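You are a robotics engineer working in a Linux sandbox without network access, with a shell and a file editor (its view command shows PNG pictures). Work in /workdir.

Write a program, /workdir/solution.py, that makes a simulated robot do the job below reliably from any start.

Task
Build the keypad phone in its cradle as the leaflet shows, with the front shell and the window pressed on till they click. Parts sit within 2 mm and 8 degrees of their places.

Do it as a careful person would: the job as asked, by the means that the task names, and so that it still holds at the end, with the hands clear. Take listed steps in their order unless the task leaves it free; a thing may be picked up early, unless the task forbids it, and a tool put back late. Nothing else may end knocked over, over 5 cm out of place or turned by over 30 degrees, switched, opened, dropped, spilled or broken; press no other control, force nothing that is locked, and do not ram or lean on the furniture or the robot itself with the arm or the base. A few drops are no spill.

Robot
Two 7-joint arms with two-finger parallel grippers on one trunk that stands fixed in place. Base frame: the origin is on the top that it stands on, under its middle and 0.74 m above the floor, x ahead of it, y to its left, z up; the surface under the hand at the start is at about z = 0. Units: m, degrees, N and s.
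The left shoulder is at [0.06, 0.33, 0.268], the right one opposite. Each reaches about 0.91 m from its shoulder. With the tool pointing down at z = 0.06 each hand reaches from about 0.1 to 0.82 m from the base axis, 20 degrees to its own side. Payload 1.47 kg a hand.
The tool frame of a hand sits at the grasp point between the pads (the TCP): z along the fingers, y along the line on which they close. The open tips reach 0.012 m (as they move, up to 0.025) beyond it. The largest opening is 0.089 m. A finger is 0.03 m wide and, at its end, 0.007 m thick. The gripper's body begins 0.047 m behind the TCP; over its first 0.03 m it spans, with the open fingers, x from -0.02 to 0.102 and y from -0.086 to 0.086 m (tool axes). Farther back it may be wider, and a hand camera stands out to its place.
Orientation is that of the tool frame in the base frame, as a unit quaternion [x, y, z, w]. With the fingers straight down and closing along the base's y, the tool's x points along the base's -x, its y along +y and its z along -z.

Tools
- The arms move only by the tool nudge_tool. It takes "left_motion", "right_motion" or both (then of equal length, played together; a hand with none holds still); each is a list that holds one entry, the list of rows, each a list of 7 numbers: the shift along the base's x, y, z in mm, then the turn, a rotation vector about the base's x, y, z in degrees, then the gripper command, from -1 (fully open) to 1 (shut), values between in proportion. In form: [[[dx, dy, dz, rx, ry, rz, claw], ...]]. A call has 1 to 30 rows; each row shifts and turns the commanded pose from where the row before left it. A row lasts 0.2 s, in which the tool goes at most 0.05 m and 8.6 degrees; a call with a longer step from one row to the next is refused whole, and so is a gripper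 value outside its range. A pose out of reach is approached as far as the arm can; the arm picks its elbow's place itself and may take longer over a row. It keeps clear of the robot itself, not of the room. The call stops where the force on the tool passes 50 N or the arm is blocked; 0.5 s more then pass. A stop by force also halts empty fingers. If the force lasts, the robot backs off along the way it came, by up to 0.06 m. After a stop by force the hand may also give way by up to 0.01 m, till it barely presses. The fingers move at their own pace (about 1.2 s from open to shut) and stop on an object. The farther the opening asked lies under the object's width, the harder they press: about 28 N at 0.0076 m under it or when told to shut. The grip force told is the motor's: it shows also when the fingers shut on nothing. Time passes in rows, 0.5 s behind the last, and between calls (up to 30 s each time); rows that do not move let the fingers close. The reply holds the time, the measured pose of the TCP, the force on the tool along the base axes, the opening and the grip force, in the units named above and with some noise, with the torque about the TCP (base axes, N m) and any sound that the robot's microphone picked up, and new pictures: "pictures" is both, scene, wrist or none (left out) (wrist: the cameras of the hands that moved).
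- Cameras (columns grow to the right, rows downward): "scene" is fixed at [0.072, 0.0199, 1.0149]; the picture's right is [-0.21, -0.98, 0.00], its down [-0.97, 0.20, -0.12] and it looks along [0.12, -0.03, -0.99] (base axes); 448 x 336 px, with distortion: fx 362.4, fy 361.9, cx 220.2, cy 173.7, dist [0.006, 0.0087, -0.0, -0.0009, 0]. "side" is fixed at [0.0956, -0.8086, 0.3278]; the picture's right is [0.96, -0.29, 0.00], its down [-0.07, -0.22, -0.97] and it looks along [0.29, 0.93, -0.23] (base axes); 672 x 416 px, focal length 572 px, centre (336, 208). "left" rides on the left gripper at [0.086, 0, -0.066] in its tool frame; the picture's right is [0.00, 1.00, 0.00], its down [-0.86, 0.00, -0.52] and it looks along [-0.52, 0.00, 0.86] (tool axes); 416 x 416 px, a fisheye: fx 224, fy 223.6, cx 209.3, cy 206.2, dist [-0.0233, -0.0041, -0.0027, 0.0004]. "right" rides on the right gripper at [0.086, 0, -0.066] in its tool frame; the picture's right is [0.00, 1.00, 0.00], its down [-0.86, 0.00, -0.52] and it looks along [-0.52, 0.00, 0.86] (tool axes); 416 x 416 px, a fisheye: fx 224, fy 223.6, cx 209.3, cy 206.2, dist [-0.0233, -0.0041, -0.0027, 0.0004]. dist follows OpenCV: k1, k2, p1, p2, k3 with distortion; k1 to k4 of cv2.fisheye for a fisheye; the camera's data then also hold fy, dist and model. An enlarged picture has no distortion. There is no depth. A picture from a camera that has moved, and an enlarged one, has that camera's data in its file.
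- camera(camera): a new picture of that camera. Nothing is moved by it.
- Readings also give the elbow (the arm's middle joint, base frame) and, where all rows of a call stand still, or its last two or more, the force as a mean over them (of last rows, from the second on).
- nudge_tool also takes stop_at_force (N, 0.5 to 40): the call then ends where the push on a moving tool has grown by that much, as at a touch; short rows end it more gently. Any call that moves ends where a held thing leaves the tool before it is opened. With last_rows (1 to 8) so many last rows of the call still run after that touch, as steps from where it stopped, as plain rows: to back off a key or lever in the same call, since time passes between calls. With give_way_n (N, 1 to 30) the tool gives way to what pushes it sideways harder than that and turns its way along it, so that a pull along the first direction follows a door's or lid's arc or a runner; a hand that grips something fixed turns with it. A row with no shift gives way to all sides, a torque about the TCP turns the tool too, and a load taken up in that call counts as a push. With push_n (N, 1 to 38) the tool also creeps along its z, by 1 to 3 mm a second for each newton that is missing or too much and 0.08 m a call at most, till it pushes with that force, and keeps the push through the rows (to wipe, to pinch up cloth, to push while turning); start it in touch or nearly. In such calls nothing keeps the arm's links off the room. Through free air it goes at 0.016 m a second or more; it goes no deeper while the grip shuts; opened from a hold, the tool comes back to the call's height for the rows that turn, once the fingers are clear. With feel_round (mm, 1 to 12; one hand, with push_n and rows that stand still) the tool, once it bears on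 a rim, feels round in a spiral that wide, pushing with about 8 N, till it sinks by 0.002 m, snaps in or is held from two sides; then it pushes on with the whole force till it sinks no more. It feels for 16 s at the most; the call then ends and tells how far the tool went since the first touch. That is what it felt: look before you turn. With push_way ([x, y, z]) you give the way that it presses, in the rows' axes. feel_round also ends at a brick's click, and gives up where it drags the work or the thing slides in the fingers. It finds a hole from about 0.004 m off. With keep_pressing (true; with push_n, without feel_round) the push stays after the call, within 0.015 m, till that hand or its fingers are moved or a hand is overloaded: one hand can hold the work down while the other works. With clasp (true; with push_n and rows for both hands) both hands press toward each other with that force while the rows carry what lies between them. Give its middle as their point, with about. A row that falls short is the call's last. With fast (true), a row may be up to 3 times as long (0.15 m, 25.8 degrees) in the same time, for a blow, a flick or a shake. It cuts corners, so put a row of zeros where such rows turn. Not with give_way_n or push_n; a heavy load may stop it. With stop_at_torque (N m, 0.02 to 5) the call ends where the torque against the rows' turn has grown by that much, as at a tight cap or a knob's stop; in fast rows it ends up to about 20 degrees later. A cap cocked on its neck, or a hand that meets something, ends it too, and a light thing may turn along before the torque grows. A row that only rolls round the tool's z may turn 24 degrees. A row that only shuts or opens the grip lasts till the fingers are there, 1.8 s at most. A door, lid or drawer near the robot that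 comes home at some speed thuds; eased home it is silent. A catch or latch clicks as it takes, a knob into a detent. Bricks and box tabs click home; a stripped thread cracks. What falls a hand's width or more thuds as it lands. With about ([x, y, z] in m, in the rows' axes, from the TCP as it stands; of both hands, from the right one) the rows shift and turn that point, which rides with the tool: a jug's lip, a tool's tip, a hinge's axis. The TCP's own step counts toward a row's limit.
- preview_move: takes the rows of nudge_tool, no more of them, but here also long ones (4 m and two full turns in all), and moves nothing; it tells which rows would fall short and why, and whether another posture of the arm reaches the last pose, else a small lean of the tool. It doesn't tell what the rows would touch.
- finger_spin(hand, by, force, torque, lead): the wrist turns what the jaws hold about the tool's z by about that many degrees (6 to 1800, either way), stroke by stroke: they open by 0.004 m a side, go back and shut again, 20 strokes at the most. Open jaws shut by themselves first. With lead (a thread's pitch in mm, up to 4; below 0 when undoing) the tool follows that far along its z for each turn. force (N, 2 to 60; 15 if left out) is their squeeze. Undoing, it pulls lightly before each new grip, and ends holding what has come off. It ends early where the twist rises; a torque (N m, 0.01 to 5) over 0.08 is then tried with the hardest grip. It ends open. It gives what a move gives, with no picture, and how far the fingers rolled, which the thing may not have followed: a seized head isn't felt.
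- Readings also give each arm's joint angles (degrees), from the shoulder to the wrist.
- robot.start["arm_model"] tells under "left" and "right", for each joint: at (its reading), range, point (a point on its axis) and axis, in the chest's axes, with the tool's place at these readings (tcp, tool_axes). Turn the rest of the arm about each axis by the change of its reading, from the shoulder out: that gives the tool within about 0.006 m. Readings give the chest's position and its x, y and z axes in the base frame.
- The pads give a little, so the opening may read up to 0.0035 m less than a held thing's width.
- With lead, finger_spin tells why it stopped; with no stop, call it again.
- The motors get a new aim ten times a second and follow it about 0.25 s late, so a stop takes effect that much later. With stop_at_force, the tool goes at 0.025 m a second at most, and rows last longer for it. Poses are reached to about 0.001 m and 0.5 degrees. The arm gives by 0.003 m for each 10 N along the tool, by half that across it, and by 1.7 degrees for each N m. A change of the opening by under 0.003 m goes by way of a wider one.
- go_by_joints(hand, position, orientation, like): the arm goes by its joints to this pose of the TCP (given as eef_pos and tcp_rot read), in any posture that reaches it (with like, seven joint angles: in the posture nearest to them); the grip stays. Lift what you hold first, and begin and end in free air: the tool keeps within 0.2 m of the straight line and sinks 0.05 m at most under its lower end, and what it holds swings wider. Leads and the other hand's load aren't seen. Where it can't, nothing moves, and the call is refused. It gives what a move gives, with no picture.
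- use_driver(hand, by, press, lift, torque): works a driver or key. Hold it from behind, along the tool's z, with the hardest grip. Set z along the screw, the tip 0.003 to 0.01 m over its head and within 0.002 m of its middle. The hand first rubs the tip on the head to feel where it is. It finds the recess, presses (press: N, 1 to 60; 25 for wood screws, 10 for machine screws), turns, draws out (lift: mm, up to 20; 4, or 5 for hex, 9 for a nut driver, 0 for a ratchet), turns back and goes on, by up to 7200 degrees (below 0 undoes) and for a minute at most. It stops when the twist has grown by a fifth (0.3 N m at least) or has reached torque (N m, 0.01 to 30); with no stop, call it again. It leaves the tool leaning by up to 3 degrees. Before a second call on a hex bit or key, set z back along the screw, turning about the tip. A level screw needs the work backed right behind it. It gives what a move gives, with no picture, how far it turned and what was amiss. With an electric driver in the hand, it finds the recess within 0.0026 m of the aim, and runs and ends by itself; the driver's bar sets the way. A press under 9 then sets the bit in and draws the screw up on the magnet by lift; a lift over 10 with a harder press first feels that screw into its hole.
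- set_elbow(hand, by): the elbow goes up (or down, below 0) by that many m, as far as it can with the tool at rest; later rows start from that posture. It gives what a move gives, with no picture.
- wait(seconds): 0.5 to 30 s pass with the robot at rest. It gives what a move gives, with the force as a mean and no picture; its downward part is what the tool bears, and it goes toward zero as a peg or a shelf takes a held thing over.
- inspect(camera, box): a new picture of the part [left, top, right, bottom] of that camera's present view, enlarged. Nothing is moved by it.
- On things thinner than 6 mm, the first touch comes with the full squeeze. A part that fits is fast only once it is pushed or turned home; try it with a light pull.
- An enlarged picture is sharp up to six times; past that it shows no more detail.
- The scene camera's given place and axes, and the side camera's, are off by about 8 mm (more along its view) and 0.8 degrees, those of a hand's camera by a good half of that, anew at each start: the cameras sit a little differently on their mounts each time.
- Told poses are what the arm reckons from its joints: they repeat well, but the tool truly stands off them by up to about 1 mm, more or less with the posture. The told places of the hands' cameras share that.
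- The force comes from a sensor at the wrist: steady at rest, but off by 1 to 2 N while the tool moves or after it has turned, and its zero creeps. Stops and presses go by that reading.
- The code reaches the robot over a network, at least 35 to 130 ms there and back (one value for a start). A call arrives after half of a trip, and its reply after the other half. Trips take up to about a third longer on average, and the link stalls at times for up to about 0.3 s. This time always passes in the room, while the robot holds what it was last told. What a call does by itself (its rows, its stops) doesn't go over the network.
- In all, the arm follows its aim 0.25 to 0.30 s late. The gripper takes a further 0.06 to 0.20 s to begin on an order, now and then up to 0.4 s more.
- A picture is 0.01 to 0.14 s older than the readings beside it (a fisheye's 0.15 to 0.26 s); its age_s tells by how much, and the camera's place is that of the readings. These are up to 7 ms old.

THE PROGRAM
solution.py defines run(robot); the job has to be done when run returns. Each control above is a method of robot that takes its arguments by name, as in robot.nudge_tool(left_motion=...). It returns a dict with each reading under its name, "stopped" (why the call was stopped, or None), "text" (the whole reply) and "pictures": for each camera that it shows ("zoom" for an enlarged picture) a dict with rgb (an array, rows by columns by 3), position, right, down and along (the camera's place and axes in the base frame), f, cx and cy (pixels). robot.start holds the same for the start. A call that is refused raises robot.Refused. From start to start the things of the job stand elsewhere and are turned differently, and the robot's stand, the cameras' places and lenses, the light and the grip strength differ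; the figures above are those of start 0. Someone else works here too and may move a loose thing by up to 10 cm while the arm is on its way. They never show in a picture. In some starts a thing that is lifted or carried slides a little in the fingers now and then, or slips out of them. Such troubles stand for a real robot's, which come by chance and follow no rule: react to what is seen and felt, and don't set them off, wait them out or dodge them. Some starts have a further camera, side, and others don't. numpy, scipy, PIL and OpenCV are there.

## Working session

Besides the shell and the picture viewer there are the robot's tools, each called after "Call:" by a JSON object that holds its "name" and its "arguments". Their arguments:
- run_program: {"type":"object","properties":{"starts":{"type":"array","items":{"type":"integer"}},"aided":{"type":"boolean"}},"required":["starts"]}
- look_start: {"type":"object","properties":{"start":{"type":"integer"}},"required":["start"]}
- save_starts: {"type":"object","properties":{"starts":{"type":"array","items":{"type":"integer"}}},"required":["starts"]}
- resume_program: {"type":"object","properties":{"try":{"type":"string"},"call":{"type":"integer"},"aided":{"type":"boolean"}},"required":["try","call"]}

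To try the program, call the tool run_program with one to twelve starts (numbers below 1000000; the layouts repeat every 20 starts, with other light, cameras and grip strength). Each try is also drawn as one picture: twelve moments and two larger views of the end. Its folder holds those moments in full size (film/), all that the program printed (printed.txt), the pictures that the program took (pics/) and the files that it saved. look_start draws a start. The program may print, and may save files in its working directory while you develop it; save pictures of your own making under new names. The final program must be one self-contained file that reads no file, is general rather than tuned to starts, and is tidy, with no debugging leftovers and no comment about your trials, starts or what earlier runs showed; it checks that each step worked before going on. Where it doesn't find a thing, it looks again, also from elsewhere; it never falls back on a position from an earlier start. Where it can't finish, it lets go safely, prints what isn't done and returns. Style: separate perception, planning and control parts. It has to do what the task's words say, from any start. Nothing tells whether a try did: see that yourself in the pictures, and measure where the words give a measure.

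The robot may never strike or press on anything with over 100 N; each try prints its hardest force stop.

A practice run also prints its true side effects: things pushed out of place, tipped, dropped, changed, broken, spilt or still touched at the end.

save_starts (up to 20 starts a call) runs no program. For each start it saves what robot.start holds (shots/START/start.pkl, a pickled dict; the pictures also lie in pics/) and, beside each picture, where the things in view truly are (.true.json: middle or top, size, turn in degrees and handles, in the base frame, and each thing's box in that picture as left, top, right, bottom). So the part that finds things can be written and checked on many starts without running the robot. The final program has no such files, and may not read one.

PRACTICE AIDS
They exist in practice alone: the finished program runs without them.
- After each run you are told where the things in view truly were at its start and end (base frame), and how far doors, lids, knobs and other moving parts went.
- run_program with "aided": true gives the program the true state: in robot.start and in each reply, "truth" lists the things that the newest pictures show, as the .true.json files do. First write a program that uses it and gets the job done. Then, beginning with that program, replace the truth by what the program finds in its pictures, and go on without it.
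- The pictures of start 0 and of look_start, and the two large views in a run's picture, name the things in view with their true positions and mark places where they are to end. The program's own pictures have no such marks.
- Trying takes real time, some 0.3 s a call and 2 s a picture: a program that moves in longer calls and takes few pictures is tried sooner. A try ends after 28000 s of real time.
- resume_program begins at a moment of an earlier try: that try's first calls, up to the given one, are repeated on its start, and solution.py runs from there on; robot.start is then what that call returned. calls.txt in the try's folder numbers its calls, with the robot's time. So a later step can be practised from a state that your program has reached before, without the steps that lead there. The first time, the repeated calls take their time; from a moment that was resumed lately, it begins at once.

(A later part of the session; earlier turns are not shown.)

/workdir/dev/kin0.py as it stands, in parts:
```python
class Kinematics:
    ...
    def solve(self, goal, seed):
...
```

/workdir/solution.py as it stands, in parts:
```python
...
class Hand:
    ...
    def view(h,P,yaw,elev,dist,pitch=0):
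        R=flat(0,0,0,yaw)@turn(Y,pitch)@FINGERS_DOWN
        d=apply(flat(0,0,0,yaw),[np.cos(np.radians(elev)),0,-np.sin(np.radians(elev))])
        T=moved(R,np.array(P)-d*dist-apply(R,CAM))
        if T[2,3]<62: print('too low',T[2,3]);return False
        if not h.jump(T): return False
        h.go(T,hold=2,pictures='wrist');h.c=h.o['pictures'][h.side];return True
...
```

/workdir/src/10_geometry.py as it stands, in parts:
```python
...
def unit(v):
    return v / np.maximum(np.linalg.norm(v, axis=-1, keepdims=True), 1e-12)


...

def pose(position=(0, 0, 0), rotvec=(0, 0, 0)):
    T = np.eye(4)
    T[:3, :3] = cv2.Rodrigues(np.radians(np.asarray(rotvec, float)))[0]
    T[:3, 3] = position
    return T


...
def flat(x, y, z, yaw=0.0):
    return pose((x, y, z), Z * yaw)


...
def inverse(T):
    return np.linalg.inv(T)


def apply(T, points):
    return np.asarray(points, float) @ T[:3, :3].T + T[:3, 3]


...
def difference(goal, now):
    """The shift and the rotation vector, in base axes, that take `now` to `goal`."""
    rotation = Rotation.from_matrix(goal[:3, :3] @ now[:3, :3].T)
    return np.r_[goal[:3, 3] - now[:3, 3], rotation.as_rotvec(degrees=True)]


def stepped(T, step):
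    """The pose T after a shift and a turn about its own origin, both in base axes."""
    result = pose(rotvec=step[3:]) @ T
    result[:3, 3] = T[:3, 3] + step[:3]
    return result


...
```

View /workdir/v/a.png

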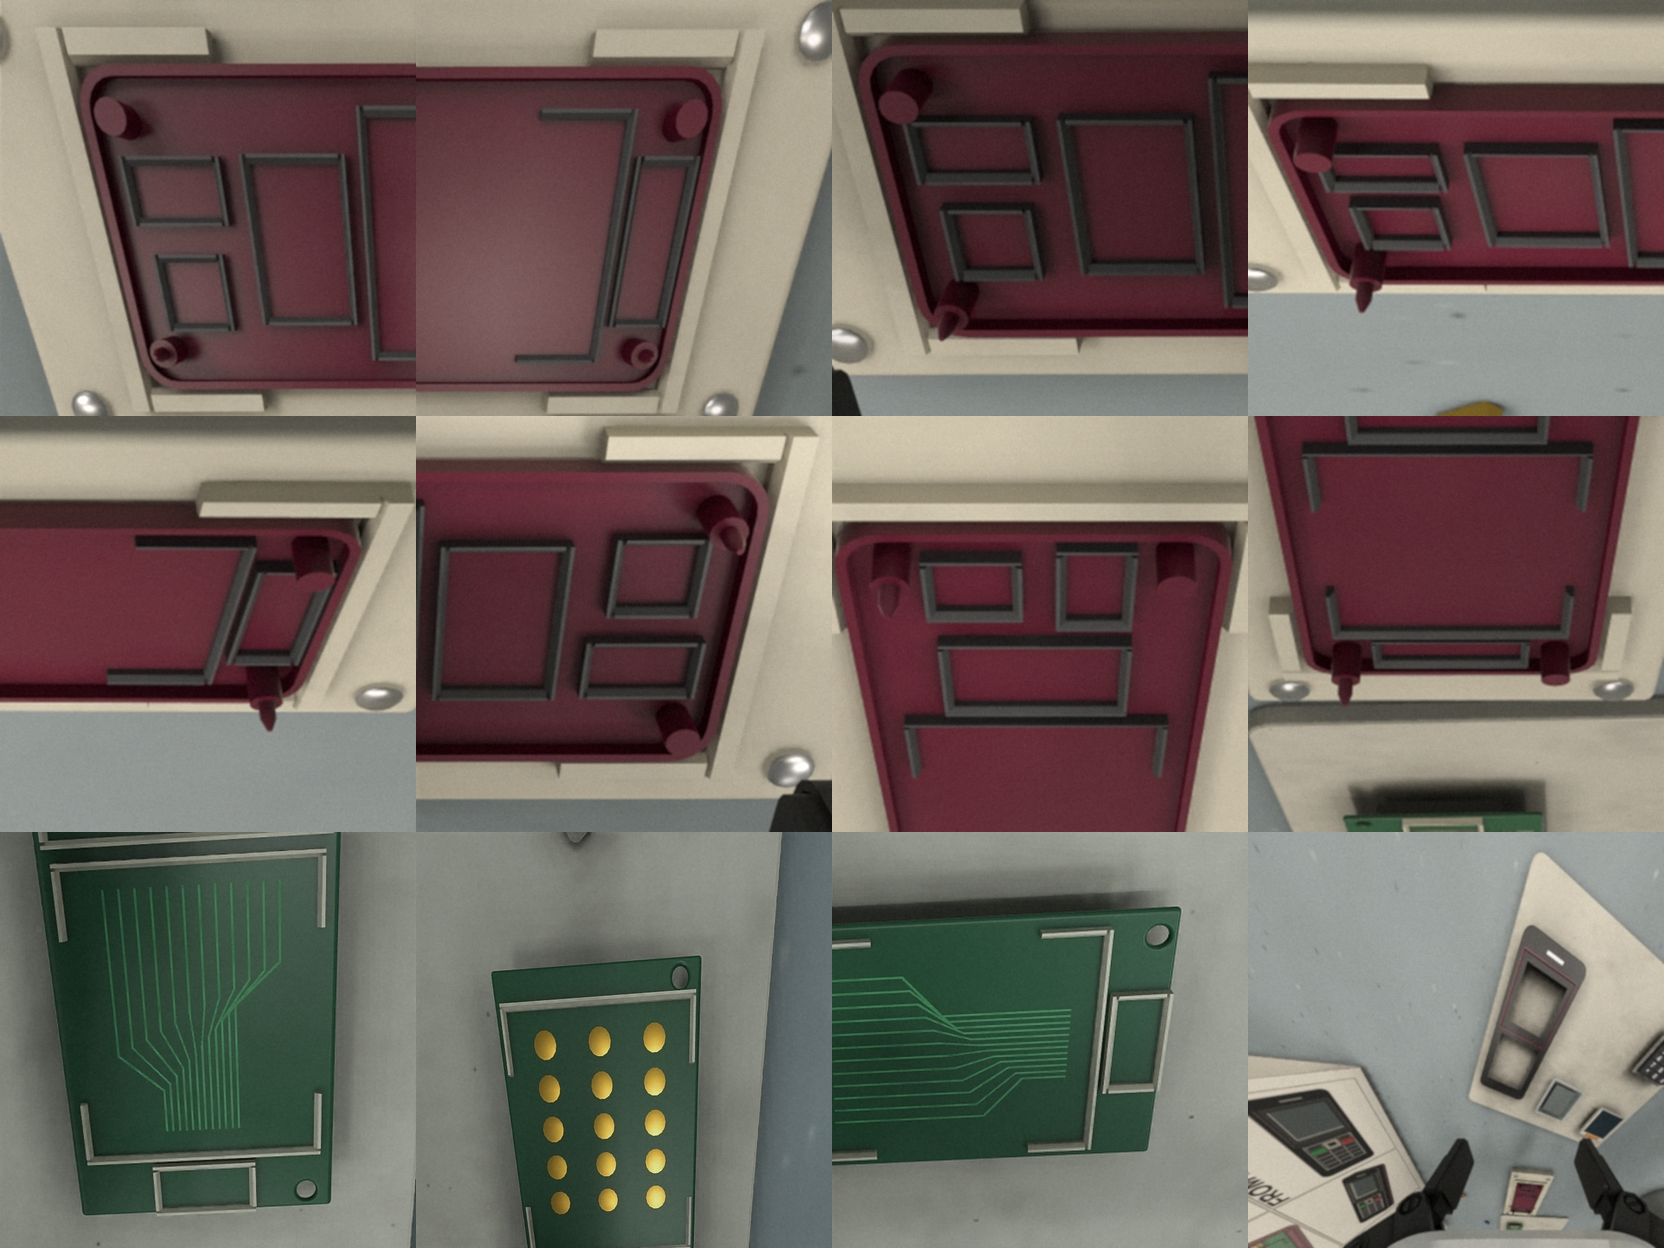

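```bash
cd /workdir; cat > dev/off.py <<'E'
import sys,pickle,numpy as np,cv2
from scipy.spatial.transform import Rotation
from scipy.optimize import least_squares
np.set_printoptions(suppress=True,linewidth=200,precision=2)
exec(open('/workdir/src/10_geometry.py').read())
def campose(c):
    T=pose(np.array(c['position'])*1000);T[:3,:3]=Rotation.from_matrix(np.c_[c['right'],c['down'],c['along']]).as_matrix();return T
def project(c,T,P):
    p=apply(inverse(T),P);return p[...,:2]/p[...,2:]*c['f']+[c['cx'],c['cy']]
def ortho(c,T,F,x0,x1,y0,y1,res,z=0,grid=5):
    xs=np.arange(x0,x1,res);ys=np.arange(y1,y0,-res);A,B=np.meshgrid(xs,ys)
    uv=project(c,T,apply(F,np.stack([A,B,A*0+z],-1))).astype(np.float32)
    im=cv2.remap(c['rgb'],uv[...,0],uv[...,1],cv2.INTER_CUBIC)[...,::-1].copy()
    return addgrid(im,x0,x1,y0,y1,res,grid) if grid else im
def addgrid(im,x0,x1,y0,y1,res,grid):
    for x in np.arange(np.ceil(x0/grid)*grid,x1,grid):
        cv2.putText(im,'%g'%x,(int((x-x0)/res)-6,10),0,.35,(0,255,255))
        for y in np.arange(np.ceil(y0/grid)*grid,y1,grid):
            cv2.drawMarker(im,(int(round((x-x0)/res)),int(round((y1-y)/res))),(255,255,0),0,4)
            cv2.putText(im,'%g'%y,(0,int((y1-y)/res)+3),0,.35,(0,255,255))
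    return im
E
python3 - <<'E'
exec(open('dev/off.py').read())
S=pickle.load(open('runs/008_start20/shots.pkl','rb'))
for n in ['shell%02d'%i for i in range(12)]+['module0','window1','board0','board1','battery2']:
    c=S[n];M=inverse(c['T'])@campose(c);print(n,M[:3,3],Rotation.from_matrix(M[:3,:3]).as_rotvec(degrees=True),c['f'],c['cx'],c['cy'])
c=S['shell00'];cv2.imwrite('v/a.png',ortho(c,campose(c),flat(293,20,12,-90),-75,75,-40,40,0.1,3))
E
```

```text
shell00 [ 87.17   0.13 -65.97] [-24.3  -24.46  87.64] 223.5 209.9 386.2
shell01 [ 87.37   0.33 -66.17] [-24.29 -24.45  87.67] 373.4 210.9 169.2
shell02 [ 87.27   0.21 -66.32] [-24.2  -24.43  87.58] 605.7 208.7 158.0
shell03 [ 86.72  -0.75 -66.05] [-24.44 -24.49  87.68] 222.0 203.2 385.5
shell04 [ 86.82  -0.85 -66.05] [-24.41 -24.52  87.69] 374.2 206.0 172.5
shell05 [ 86.65  -0.63 -66.03] [-24.36 -24.57  87.68] 602.0 203.9 161.3
shell06 [ 85.4  -0.3 -66. ] [-24.46 -24.35  87.69] 223.5 209.9 386.8
shell07 [ 85.6  -0.3 -66. ] [-24.46 -24.36  87.69] 375.0 208.5 175.1
shell08 [ 86.09   1.04 -66.08] [-24.34 -24.37  87.68] 222.0 211.3 385.7
shell09 [ 86.29   1.04 -66.08] [-24.36 -24.38  87.68] 376.5 212.2 171.2
shell10 [ 86.34   1.   -65.75] [-24.37 -24.33  87.68] 605.7 211.9 159.3
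shell11 [ 86.2    1.03 -66.2 ] [-24.35 -24.38  87.77] 737.4 212.8 367.9
module0 [ 86.2    0.55 -66.04] [-24.33 -24.26  87.66] 1545.0 234.5 1086.7
window1 [ 85.57  -0.37 -66.17] [-24.43 -24.39  87.64] 925.0 211.4 232.9
board0 [ 86.38  -0.67 -64.73] [-24.41 -24.51  87.62] 203.0 203.3 368.2
board1 [ 86.3   -1.06 -65.3 ] [-24.34 -24.52  87.66] 350.8 205.0 217.6
battery2 [ 85.5   0.2 -65.1] [-24.43 -24.45  87.72] 767.4 214.7 225.6
```

View /workdir/v/a.png

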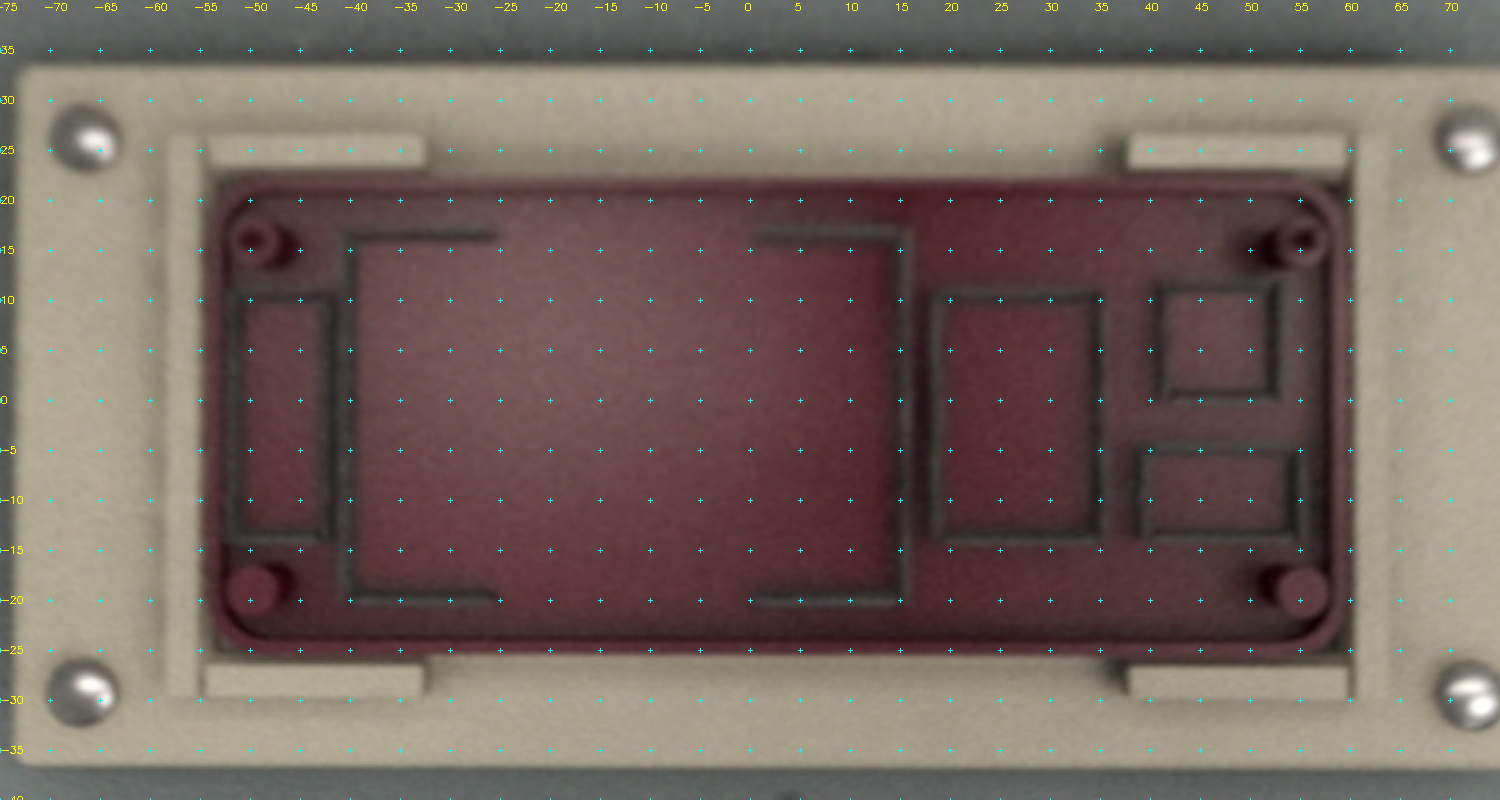

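```bash
cd /workdir
cat > src/20_models.py <<'E'
# --------------------------------------------------------------------------------------
# What the things look like. Each is a set of rounded rectangles in its own frame, whose
# origin is the middle of its underside.
# --------------------------------------------------------------------------------------

# Colour contrasts by which the two sides of an edge differ.
LIGHT, RED, YELLOW, GREEN = unit(np.array([[1, 1, 1], [1, -1, 0], [1, 0, -1], [-1, 1, 0]]))
DARK, BLUE, ANY = -LIGHT, -YELLOW, np.zeros(3)


@dataclass
class Shape:
    """A print, a body or an opening.

    `profile` lists (widening, height) for the rims that may form its outline in a picture,
    the top one first. `cue` is how its inside differs from its outside; with none, its
    outline is not used. `keep` selects the stretches of the outline that exist.
    """
    centre: tuple
    size: tuple
    radius: float
    profile: list
    colour: tuple = None
    cue: np.ndarray = None
    opening: bool = False
    keep: object = None

    def distance(self, points):
        """How far the points lie outside the shape, seen from above."""
        d = np.abs(points[..., :2] - self.centre) - np.array(self.size) / 2 + self.radius
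        return np.linalg.norm(np.maximum(d, 0), axis=-1) + np.minimum(d.max(-1), 0) - self.radius

    def outline(self, spacing):
        """Points along the outline and the outward normals there."""
        core = np.array(self.size) / 2 - self.radius
        points, normals = [], []
        for side in range(4):
            angle = side * np.pi / 2
            normal = np.round([np.cos(angle), np.sin(angle)])
            along = np.array([-normal[1], normal[0]])
            half = core[1 - side % 2] - (0.35 if self.radius < 0.5 else 0)
            count = int(np.ceil(2 * half / spacing))
            for k in range(count):
                points.append(normal * (core + self.radius) + along * half * ((2 * k + 1) / count - 1))
                normals.append(normal)
            count = int(np.ceil(self.radius * np.pi / 2 / spacing)) if self.radius >= 1.4 else 0
            for arc in angle + (np.arange(count) + 0.5) / max(count, 1) * np.pi / 2:
                normals.append(np.array([np.cos(arc), np.sin(arc)]))
                points.append((normal + along) * core + normals[-1] * self.radius)
        points, normals = np.array(points) + self.centre, np.array(normals)
        kept = self.keep(*points.T) if self.keep else slice(None)
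        return points[kept], normals[kept]


class Model:
    """A thing's size and looks, with its edges laid out as sample points."""

    def __init__(self, name, size, shapes, symmetry=360):
        self.name, self.size, self.shapes, self.symmetry = name, np.array(size, float), shapes, symmetry
        self.radius = np.hypot(*self.size[:2]) / 2
        self.top = np.array([0, 0, self.size[2]])
        rims, normals, cues = [], [], []
        for shape in (s for s in shapes if s.cue is not None):
            points, outward = shape.outline(max(0.5, np.sqrt(self.radius) / 5))
            profile = (shape.profile * 3)[:3]
            rims.append(np.stack([np.c_[points + outward * wider, np.full(len(points), z)]
                                  for wider, z in profile], axis=1))
            sign = -1 if shape.opening else 1
            normals.append(np.c_[sign * outward, np.zeros(len(points))])
            cues.append(np.tile(sign * shape.cue, (len(points), 1)))
        self.rims, self.normals, self.cues = map(np.concatenate, (rims, normals, cues))


def at(*heights):
    """The profile of a shape with upright sides."""
    return [(0, z) for z in heights]
E
cat > src/30_edges.py <<'E'
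# --------------------------------------------------------------------------------------
# Perception: pictures, and fitting a model's edges to them
# --------------------------------------------------------------------------------------

class View:
    """A picture without distortion and the pose of the camera that took it."""

    def __init__(self, picture, camera):
        self.rgb = cv2.GaussianBlur(picture["rgb"].astype(np.float32), (0, 0), 0.7)
        self.focal = picture["f"]
        self.centre = np.array([picture["cx"], picture["cy"]])
        self.camera = camera

    def project(self, points):
        local = (points - self.camera[:3, 3]) @ self.camera[:3, :3]
        return local[..., :2] / np.maximum(local[..., 2:], 1.0) * self.focal + self.centre

    def contains(self, pixels):
        return np.all((pixels > 2) & (pixels < np.array(self.rgb.shape[1::-1]) - 3), axis=-1)

    def colours(self, pixels):
        """The colours at a two-dimensional array of pixels."""
        return cv2.remap(self.rgb, pixels.astype(np.float32), None, cv2.INTER_LINEAR,
                         borderMode=cv2.BORDER_REPLICATE)

    def pixel_size(self, point):
        return max((point - self.camera[:3, 3]) @ self.camera[:3, 2], 1.0) / self.focal


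class Edges:
    """Where a picture shows the edges of a model, within `reach` of where a pose puts them."""

    def __init__(self, view, model, T, reach):
        rims = view.project(apply(T, model.rims))
        top = model.rims[:, 0]
        along = unit(view.project(apply(T, top + 0.1 * np.cross(Z, model.normals))) - rims[:, 0])
        outward = view.project(apply(T, top + 0.1 * model.normals)) - rims[:, 0]
        normals = along[:, ::-1] * [1, -1]
        normals *= np.sign(np.sum(normals * outward, axis=1))[:, None]
        index = np.arange(len(rims))
        outermost = np.argmax(np.sum(rims * normals[:, None], axis=2), axis=1)
        pixels = rims[index, outermost]

        self.scale = view.pixel_size(T[:3, 3])
        span = max(reach / self.scale, 2.0)
        offsets = np.arange(-np.ceil(span) - 2, np.ceil(span) + 2.1, 0.5)
        profile = view.colours(pixels[:, None] + offsets[:, None] * normals[:, None])
        slope, offsets = profile[:, :-4] - profile[:, 4:], offsets[2:-2]
        contrast = np.where(model.cues.any(axis=1)[:, None],
                            np.einsum("nsc,nc->ns", slope, model.cues), np.linalg.norm(slope, axis=2))
        before, here, after = contrast[:, :-2], contrast[:, 1:-1], contrast[:, 2:]
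        offsets = offsets[1:-1]
        peaks = here * ((here >= before) & (here > after))
        best = index, np.argmax(peaks * np.exp(-(offsets / span) ** 2), axis=1)
        bend = np.minimum(before[best] - 2 * here[best] + after[best], -1e-6)
        offset = offsets[best[1]] + 0.25 * (before[best] - after[best]) / bend

        self.in_view = view.contains(pixels)
        self.found = found = self.in_view & (peaks[best] > 4)
        self.view, self.points, self.normals = view, model.rims[index, outermost][found], normals[found]
        self.pixels = (pixels + offset[:, None] * normals)[found]
        self.weights = np.minimum(peaks[best][found] / 20, 1.0)

    def misses(self, T):
        """How far, in pixels, each edge at the pose T lies from where it was found."""
        return np.sum((self.view.project(apply(T, self.points)) - self.pixels) * self.normals, axis=1)


def robust_solve(misses, start, spread, weights, tolerance):
    """The parameters that make `misses` small, ignoring misses well above `tolerance`.

    Each parameter is expected within its `spread` of zero; one with no spread is fixed.
    """
    x, free = np.array(start, float), np.flatnonzero(spread)
    stiffness = 1 / np.asarray(spread, float)[free] ** 2
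    for _ in range(5):
        miss = misses(x)
        jacobian = np.array([misses(x + 0.01 * np.eye(len(x))[k]) - miss for k in free]) / 0.01
        weighted = jacobian * weights / (1 + (miss / tolerance) ** 2) ** 2
        x[free] -= np.linalg.solve(weighted @ jacobian.T + np.diag(stiffness),
                                   weighted @ miss + stiffness * x[free])
    return x


def narrowing(reach):
    """Ever shorter search distances, down to a quarter of a millimetre."""
    return np.geomspace(reach, 0.25, 3 + int(np.log2(max(reach, 0.25) / 0.25)))


def tolerances(edges, reach):
    return np.concatenate([np.full(len(e.weights), max(1.0, 0.8 * reach / e.scale)) for e in edges])


SLIDING = (20, 20, 0, 0, 0, 20)
FREE = (20, 20, 20, 20, 20, 20)


def fit(views, model, guess, spread=SLIDING, reach=1.5):
    """The pose near `guess` at which the model's edges lie on those in the pictures.

    `spread` tells how far it may shift along and turn about its own axes.
    """
    def varied(x):
        return guess @ pose(model.top + x[:3], x[3:]) @ pose(-model.top)

    x = np.zeros(6)
    for distance in narrowing(reach):
        edges = [Edges(view, model, varied(x), distance) for view in views]
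        x = robust_solve(lambda p: np.concatenate([e.misses(varied(p)) for e in edges]), x, spread,
                         np.concatenate([e.weights for e in edges]), tolerances(edges, distance))
    return varied(x)


def edge_support(views, model, T):
    """The share of the model's edges that the pictures show where the pose T puts them."""
    edges = [Edges(view, model, T, 0.6) for view in views]
    hits = sum(np.sum(np.abs(e.misses(T)) < max(0.8, 0.2 / e.scale)) for e in edges)
    return hits / max(sum(e.in_view.sum() for e in edges), 0.3 * len(model.rims))
E
cat > dev/head.py <<'E'
import itertools, pickle, time
from dataclasses import dataclass
import cv2
import numpy as np
from scipy.spatial.transform import Rotation
E
cat >> dev/off.py <<'E'
from dataclasses import dataclass
for f in ('20_models','30_edges'): exec(open(f'/workdir/src/{f}.py').read())
MOUNT=pose([86.3,0.1,-66.0],[-24.37,-24.43,87.68])
def draw(view,model,T,sc=2,reach=0.6):
    im=cv2.resize(view.rgb.clip(0,255).astype(np.uint8)[...,::-1],None,fx=sc,fy=sc,interpolation=cv2.INTER_CUBIC)
    e=Edges(view,model,T,reach)
    for p,m in zip(view.project(apply(T,e.points)),e.misses(T)):
        cv2.circle(im,tuple(np.round((p+.5)*sc-.5).astype(int).tolist()),1,(0,255,0) if abs(m)<1 else (0,0,255),-1)
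    return im
E
cat > dev/m_shell.py <<'E'
exec(open('/workdir/dev/off.py').read())
S=pickle.load(open('runs/008_start20/shots.pkl','rb'))
names=[n for n in S if n.startswith('shell') and len(n)>=7]
P=dict(floor=1.2,ribh=1.5,ribw=1.1,cham=0.7,rimz=4,rimw=1.3,R=6,L=112,W=47,
 mx=44,my=-7.5,ml=14,mw=7.5,cx=44,cy=7.5,cl=10,lx=24,ll=15,lw=23.3,bx=-15,bl=54.3,bw=35.3,ax=-49.5,al=8.3,aw=23.3,px=50.3,py=17,pr=2.3,pz=7.5,CL=152,CW=70)
def make(p,mask=False):
    g=type('o',(),p);f=g.floor;sh=[]
    def pocket(c,s,keep=None):
        sh.append(Shape(c,s,0,[(g.cham,f+g.ribh),(0,f+g.ribh-g.cham),(0,f)],cue=RED,opening=True,keep=keep))
        sh.append(Shape(c,s,0,[(g.ribw,f+g.ribh),(g.ribw,f)],cue=-RED,keep=keep))
    pocket((g.mx,g.my),(g.ml,g.mw));pocket((g.cx,g.cy),(g.cl,g.cl));pocket((g.lx,0),(g.ll,g.lw))
    pocket((g.bx,0),(g.bl,g.bw),lambda x,y:abs(x-g.bx)>g.bl*0.26);pocket((g.ax,0),(g.al,g.aw))
    sh.append(Shape((0,0),(g.L,g.W),g.R,at(g.rimz,0),cue=RED,keep=lambda x,y:abs(x)<g.L*0.28))
    sh.append(Shape((0,0),(g.CL,g.CW),2,at(0),cue=LIGHT))
    for a in(-1,1):
        for b in(-1,1): sh.append(Shape((a*g.px,b*g.py),(2*g.pr,2*g.pr),g.pr,at(g.pz),cue=LIGHT))
    return Model('s',(112,47,4),sh)
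exec(open('/workdir/dev/m_fit.py').read())
T0=flat(293,20,12,-90);m=make(P)
V={n:View(S[n],S[n]['T']@MOUNT) for n in names}
Ts={}
for n in names:
    if n[5] in 'AB': continue
    best=max((fit([V[n]],m,T0@flat(a,b,0),(20,20,3,.5,.5,2),2) for a in(-3,0,3) for b in(-3,0,3)),key=lambda T:edge_support([V[n]],m,T))
    grp=[V[k] for k in names if k[-2:]==n[-2:]]
    Ts[n]=(grp,fit(grp,m,best,FREE,1))
keys=list(Ts)
P,res=refine(make,P,[Ts[k] for k in keys],fixed=('L','R','floor','px'),free=FREE)
m=make(P)
cv2.imwrite('v/a.png',np.hstack([draw(V[n],m,res[keys.index('shell'+n[-2:])]) for n in('shellA01','shellA10')]))
for src in('tool','cam'):
    def r(x):
        out=[]
        for k,T in zip(keys,res):
            C=inverse(V[k].camera)@T;C=C.copy();C[:3,3]*=1+x[12]
            B=S[k]['T']@MOUNT if src=='tool' else campose(S[k])
            out.append(difference(B@pose(x[:3],x[3:6])@C,stepped(T0,x[6:12])))
        return np.array(out)
    x=least_squares(lambda x:r(x).ravel(),np.zeros(13)).x
    print(src,x,x[12]*100,r(x).std(0))
    if src=='tool':print(r(x));pickle.dump((MOUNT@pose(x[:3],x[3:6]),{k:inverse(V[k].camera)@T for k,T in zip(keys,res)}),open('dev/cal20.pkl','wb'))
E
cat > dev/m_fit.py <<'E'
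import copy
def refine(make,P,groups,fixed=(),free=FREE,reaches=(0.8,0.5,0.4,0.3,0.3)):
    """groups: [(views,T)]; joint fit of model parameters and one pose a group"""
    P=dict(P);ks=[k for k in P if k not in fixed];Ts=[T for _,T in groups];fr=np.flatnonzero(free)
    for reach in reaches:
        m=make(P);D=[]
        for k in ks:
            for h in(1e-4,-1e-4,):
                m2=make(dict(P,**{k:P[k]+h}))
                if m2.rims.shape==m.rims.shape: break
            D.append((m2.rims-m.rims)/h)
        D=np.array(D);E=[]
        for gi,((vs,_),T) in enumerate(zip(groups,Ts)):
            for v in vs:
                e=Edges(v,m,T,reach);rim=m.rims[e.found]
                j=np.argmin(np.linalg.norm(rim-e.points[:,None],axis=2),1)
                E.append((gi,e,e.points.copy(),D[:,e.found][:,np.arange(len(j)),j]))
        def poses(x):
            out=[]
            for gi,T in enumerate(Ts):
                d=np.zeros(6);d[fr]=x[len(ks)+gi*len(fr):][:len(fr)];out.append(T@pose(d[:3],d[3:]))
            return out
        def r(x):
            T=poses(x);out=[]
            for gi,e,p0,d in E:
                e.points=p0+np.tensordot(x[:len(ks)],d,1);out.append(e.misses(T[gi]))
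            return np.concatenate(out)
        n=len(ks)+len(fr)*len(Ts)
        x=robust_solve(r,np.zeros(n),np.full(n,5.),np.concatenate([e.weights for _,e,_,_ in E]),tolerances([e for _,e,_,_ in E],reach*0.6))
        Ts=poses(x)
        for k,d in zip(ks,x): P[k]+=d
    print(', '.join('%s=%.2f'%kv for kv in P.items()),'| med px',np.median(abs(r(x))).round(2),'support',[round(float(edge_support(vs,make(P),T)),2) for (vs,_),T in zip(groups,Ts)])
    return P,Ts
E
time python3 dev/m_shell.py
```

```text
floor=1.20, ribh=2.25, ribw=1.26, cham=1.25, rimz=4.20, rimw=1.30, R=6.00, L=112.00, W=46.79, mx=44.05, my=-7.52, ml=13.62, mw=7.14, cx=44.05, cy=7.53, cl=9.63, lx=24.00, ll=14.62, lw=22.69, bx=-15.07, bl=53.74, bw=34.72, ax=-49.46, al=7.70, aw=22.68, px=50.30, py=16.85, pr=2.36, pz=6.86, CL=153.81, CW=70.70 | med px 0.29 support [0.9, 0.7, 0.67, 0.83, 0.82, 0.71, 0.89, 0.72, 0.9, 0.86, 0.76, 0.91]
tool [ 1.85 -0.79 -0.92 -0.63  0.14  0.03  0.07 -0.32  1.8  -0.04  0.11 -0.06  0.  ] 0.44922773143353134 [0.21 0.22 0.31 0.15 0.4  0.04]
[[-0.36  0.1  -0.25 -0.01 -0.17  0.03]
 [ 0.13  0.03 -0.02  0.03  0.83 -0.03]
 [-0.36  0.07  0.36  0.07  0.53 -0.06]
 [-0.08  0.27 -0.21 -0.15  0.02  0.02]
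 [-0.07 -0.52 -0.09  0.06 -0.04 -0.01]
 [ 0.15 -0.14  0.01  0.02 -0.07  0.07]
 [ 0.38 -0.11 -0.25 -0.02  0.02 -0.01]
 [-0.13 -0.    0.02  0.1  -0.94 -0.05]
 [ 0.09 -0.29 -0.29  0.2  -0.04  0.02]
 [ 0.11  0.17 -0.09  0.04 -0.07 -0.  ]
 [ 0.12  0.15 -0.04  0.07 -0.11 -0.03]
 [ 0.    0.28  0.86 -0.43  0.03  0.06]]
cam [ 1.89 -0.66 -1.06 -0.65  0.14  0.03 -0.91 -0.24  1.89 -0.12  0.14 -0.07  0.01] 0.5469482232282153 [0.18 0.22 0.33 0.15 0.4  0.03]
real	0m17.436s
user	0m19.876s
sys	0m0.198s
```

View /workdir/v/a.png

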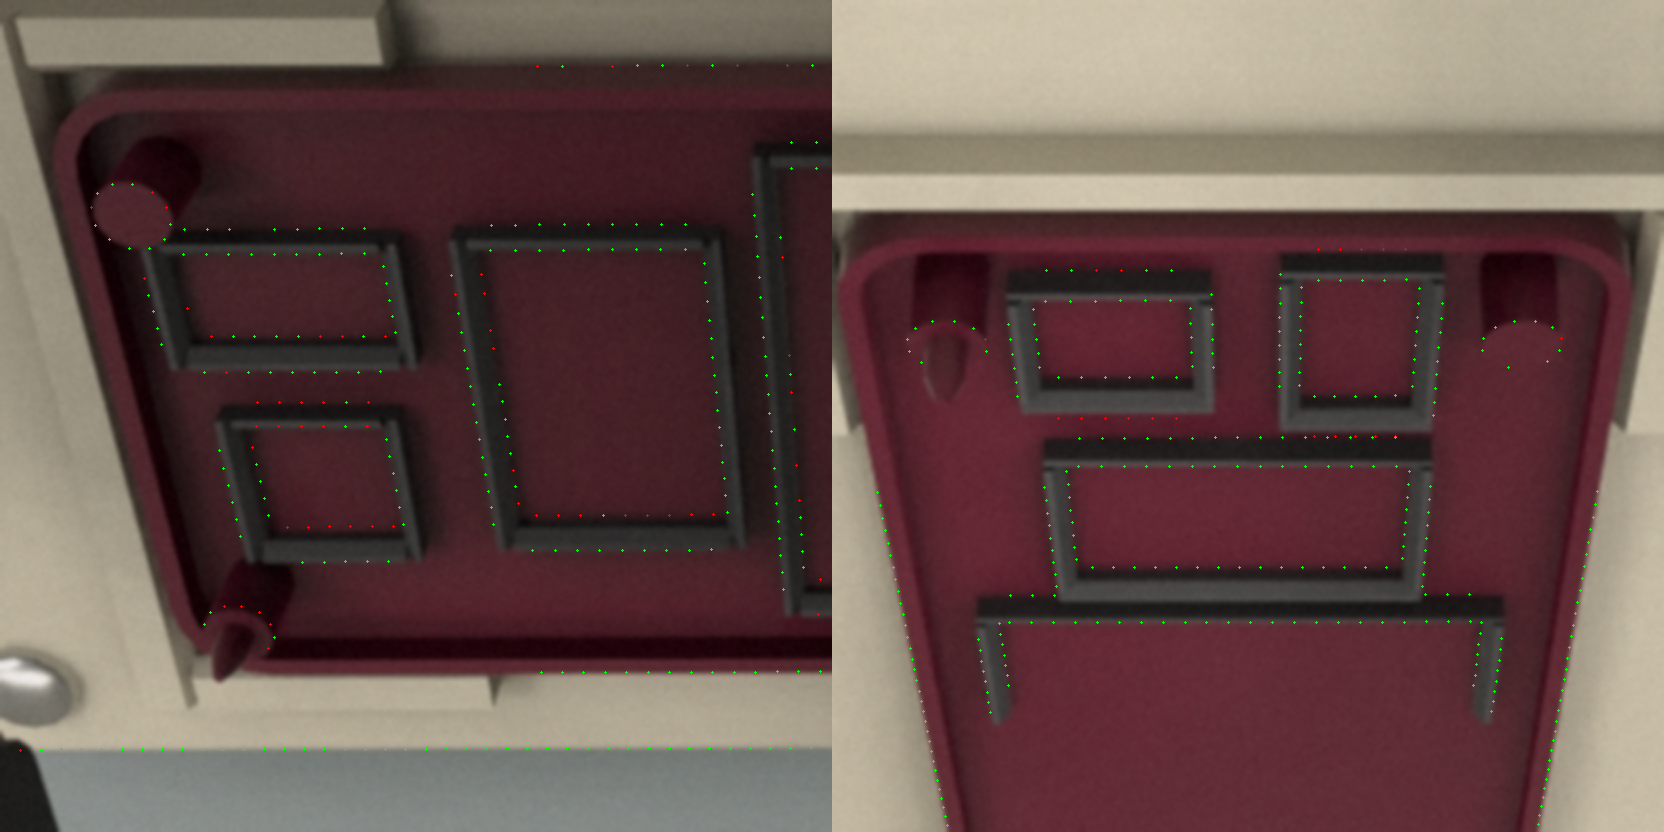

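```bash
cd /workdir; python3 - <<'E'
s=open('dev/m_shell.py').read()
a=s.index("P=dict(floor");b=s.index("exec(open('/workdir/dev/m_fit")
s=s[:a]+'''P=dict(ribz=3.2,rimz=4.2,rimw=1.3,R=6,L=112,W=47,e=2.9,
 mx=44,my=-7.5,cx=44,cy=7.5,lx=24,bx=-15,ax=-49.5,px=50.3,py=17,pr=2.3,pz=7.0,CL=153.5,CW=70.5,cz=0)
GREY=unit(np.array([-0.3,1,0.3]))
def make(p,mask=False):
    g=type('o',(),p);sh=[]
    def pocket(c,s,keep=None):
        sh.append(Shape(c,np.add(s,g.e),0,at(g.ribz),cue=GREY,keep=keep))
    pocket((g.mx,g.my),(13,6.5));pocket((g.cx,g.cy),(9,9));pocket((g.lx,0),(14,22))
    pocket((g.bx,0),(53,34),lambda x,y:abs(x-g.bx)>14);pocket((g.ax,0),(7,22))
    sh.append(Shape((0,0),(g.L,g.W),g.R,at(g.rimz),cue=RED))
    sh.append(Shape((0,0),(g.L-2*g.rimw,g.W-2*g.rimw),g.R-g.rimw,at(g.rimz),cue=-X))
    sh.append(Shape((0,0),(g.CL,g.CW),2,at(g.cz),cue=LIGHT))
    for a in(-1,1):
        for b in(-1,1): sh.append(Shape((a*g.px,b*g.py),(2*g.pr,2*g.pr),g.pr,at(g.pz),cue=LIGHT))
    return Model('s',(112,47,4),sh)
'''+s[b:]
s=s.replace("fixed=('L','R','floor','px')","fixed=('ax','mx','cz')")
open('dev/m_shell.py','w').write(s)
E
python3 dev/m_shell.py
cat > dev/m_view.py <<'E'
exec(open('/workdir/dev/off.py').read())
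S=pickle.load(open('runs/008_start20/shots.pkl','rb'));M=pickle.load(open('dev/cal20.pkl','rb'))[0]
S0=pickle.load(open('runs/005_start0/shots.pkl','rb'))
def o(n,F,hx,hy,res,grid=5):
    if n in S0: c=S0[n];T=campose(c)
    else: c=S[n];T=c['T']@(M if c['side']=='right' else MOUNT)
    return ortho(c,T,F,-hx,hx,-hy,hy,res,0,grid)
def pad(ims,ax):
    m=max(i.shape[1-ax] for i in ims)
    return np.concatenate([np.pad(i,[(0,m-i.shape[0] if ax==1 else 0),(0,m-i.shape[1] if ax==0 else 0),(0,0)]) for i in ims],ax)
r1=pad([o('board1',flat(293,210,13,-87),60,28,.14),o('shell1',flat(341,-250,15.5,-105),60,28,.14)],1)
r2=pad([o('window0',flat(293,-196,14,-105),26,24,.12),o('display0',flat(233,-174,16,-105),25,24,.12),o('mat0',flat(210,-256,19,-105),25,24,.12),o('battery0',flat(296,310,8.5,-142),32,24,.12)],1)
r3=pad([o(n,F,h,14,.08,2) for n,F,h in (('earpiece0',flat(405,-31,4,-145),10),('loudspeaker0',flat(439,12,5,139),12),('module0',flat(416,50,5,-154),10),('motor0',flat(365,181,5,127),12),('block0',flat(173,205,10,-176),12))],1)
cv2.imwrite('v/b.png',pad([r1,r2,r3],0))
E
python3 dev/m_view.py
```

```text
ribz=4.24, rimz=4.70, rimw=1.36, R=6.24, L=112.34, W=47.17, e=3.31, mx=44.00, my=-7.52, cx=44.13, cy=7.52, lx=24.08, bx=-15.04, ax=-49.50, px=50.34, py=16.86, pr=2.36, pz=8.12, CL=155.52, CW=71.48, cz=0.00 | med px 0.28 support [0.85, 0.82, 0.78, 0.82, 0.84, 0.86, 0.83, 0.79, 0.77, 0.89, 0.85, 0.91]
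tool [ 1.81 -0.72  0.35 -0.4   0.15  0.04  0.09 -0.37 -0.09 -0.    0.04 -0.05 -0.  ] -0.1275088822865615 [0.11 0.13 0.14 0.11 0.12 0.03]
[[-0.19  0.13 -0.06 -0.04  0.14  0.01]
 [ 0.07  0.06 -0.05  0.02  0.12 -0.02]
 [-0.13  0.1   0.22  0.09 -0.26 -0.02]
 [-0.11  0.12  0.02  0.02  0.11  0.01]
 [-0.1  -0.33 -0.12 -0.08  0.04 -0.02]
 [ 0.12 -0.04 -0.04 -0.11  0.06  0.06]
 [ 0.16 -0.11 -0.05  0.03 -0.18 -0.01]
 [-0.09  0.04 -0.01  0.04 -0.08 -0.03]
 [ 0.07 -0.09 -0.02  0.08  0.    0.01]
 [ 0.1   0.1  -0.16  0.12  0.01 -0.  ]
 [ 0.11  0.06 -0.08  0.12 -0.08 -0.05]
 [-0.01 -0.06  0.34 -0.28  0.12  0.06]]
cam [ 1.85 -0.59  0.21 -0.42  0.14  0.03 -0.89 -0.29 -0.01 -0.08  0.07 -0.05 -0.  ] -0.031137567881256493 [0.09 0.12 0.19 0.12 0.11 0.02]
```

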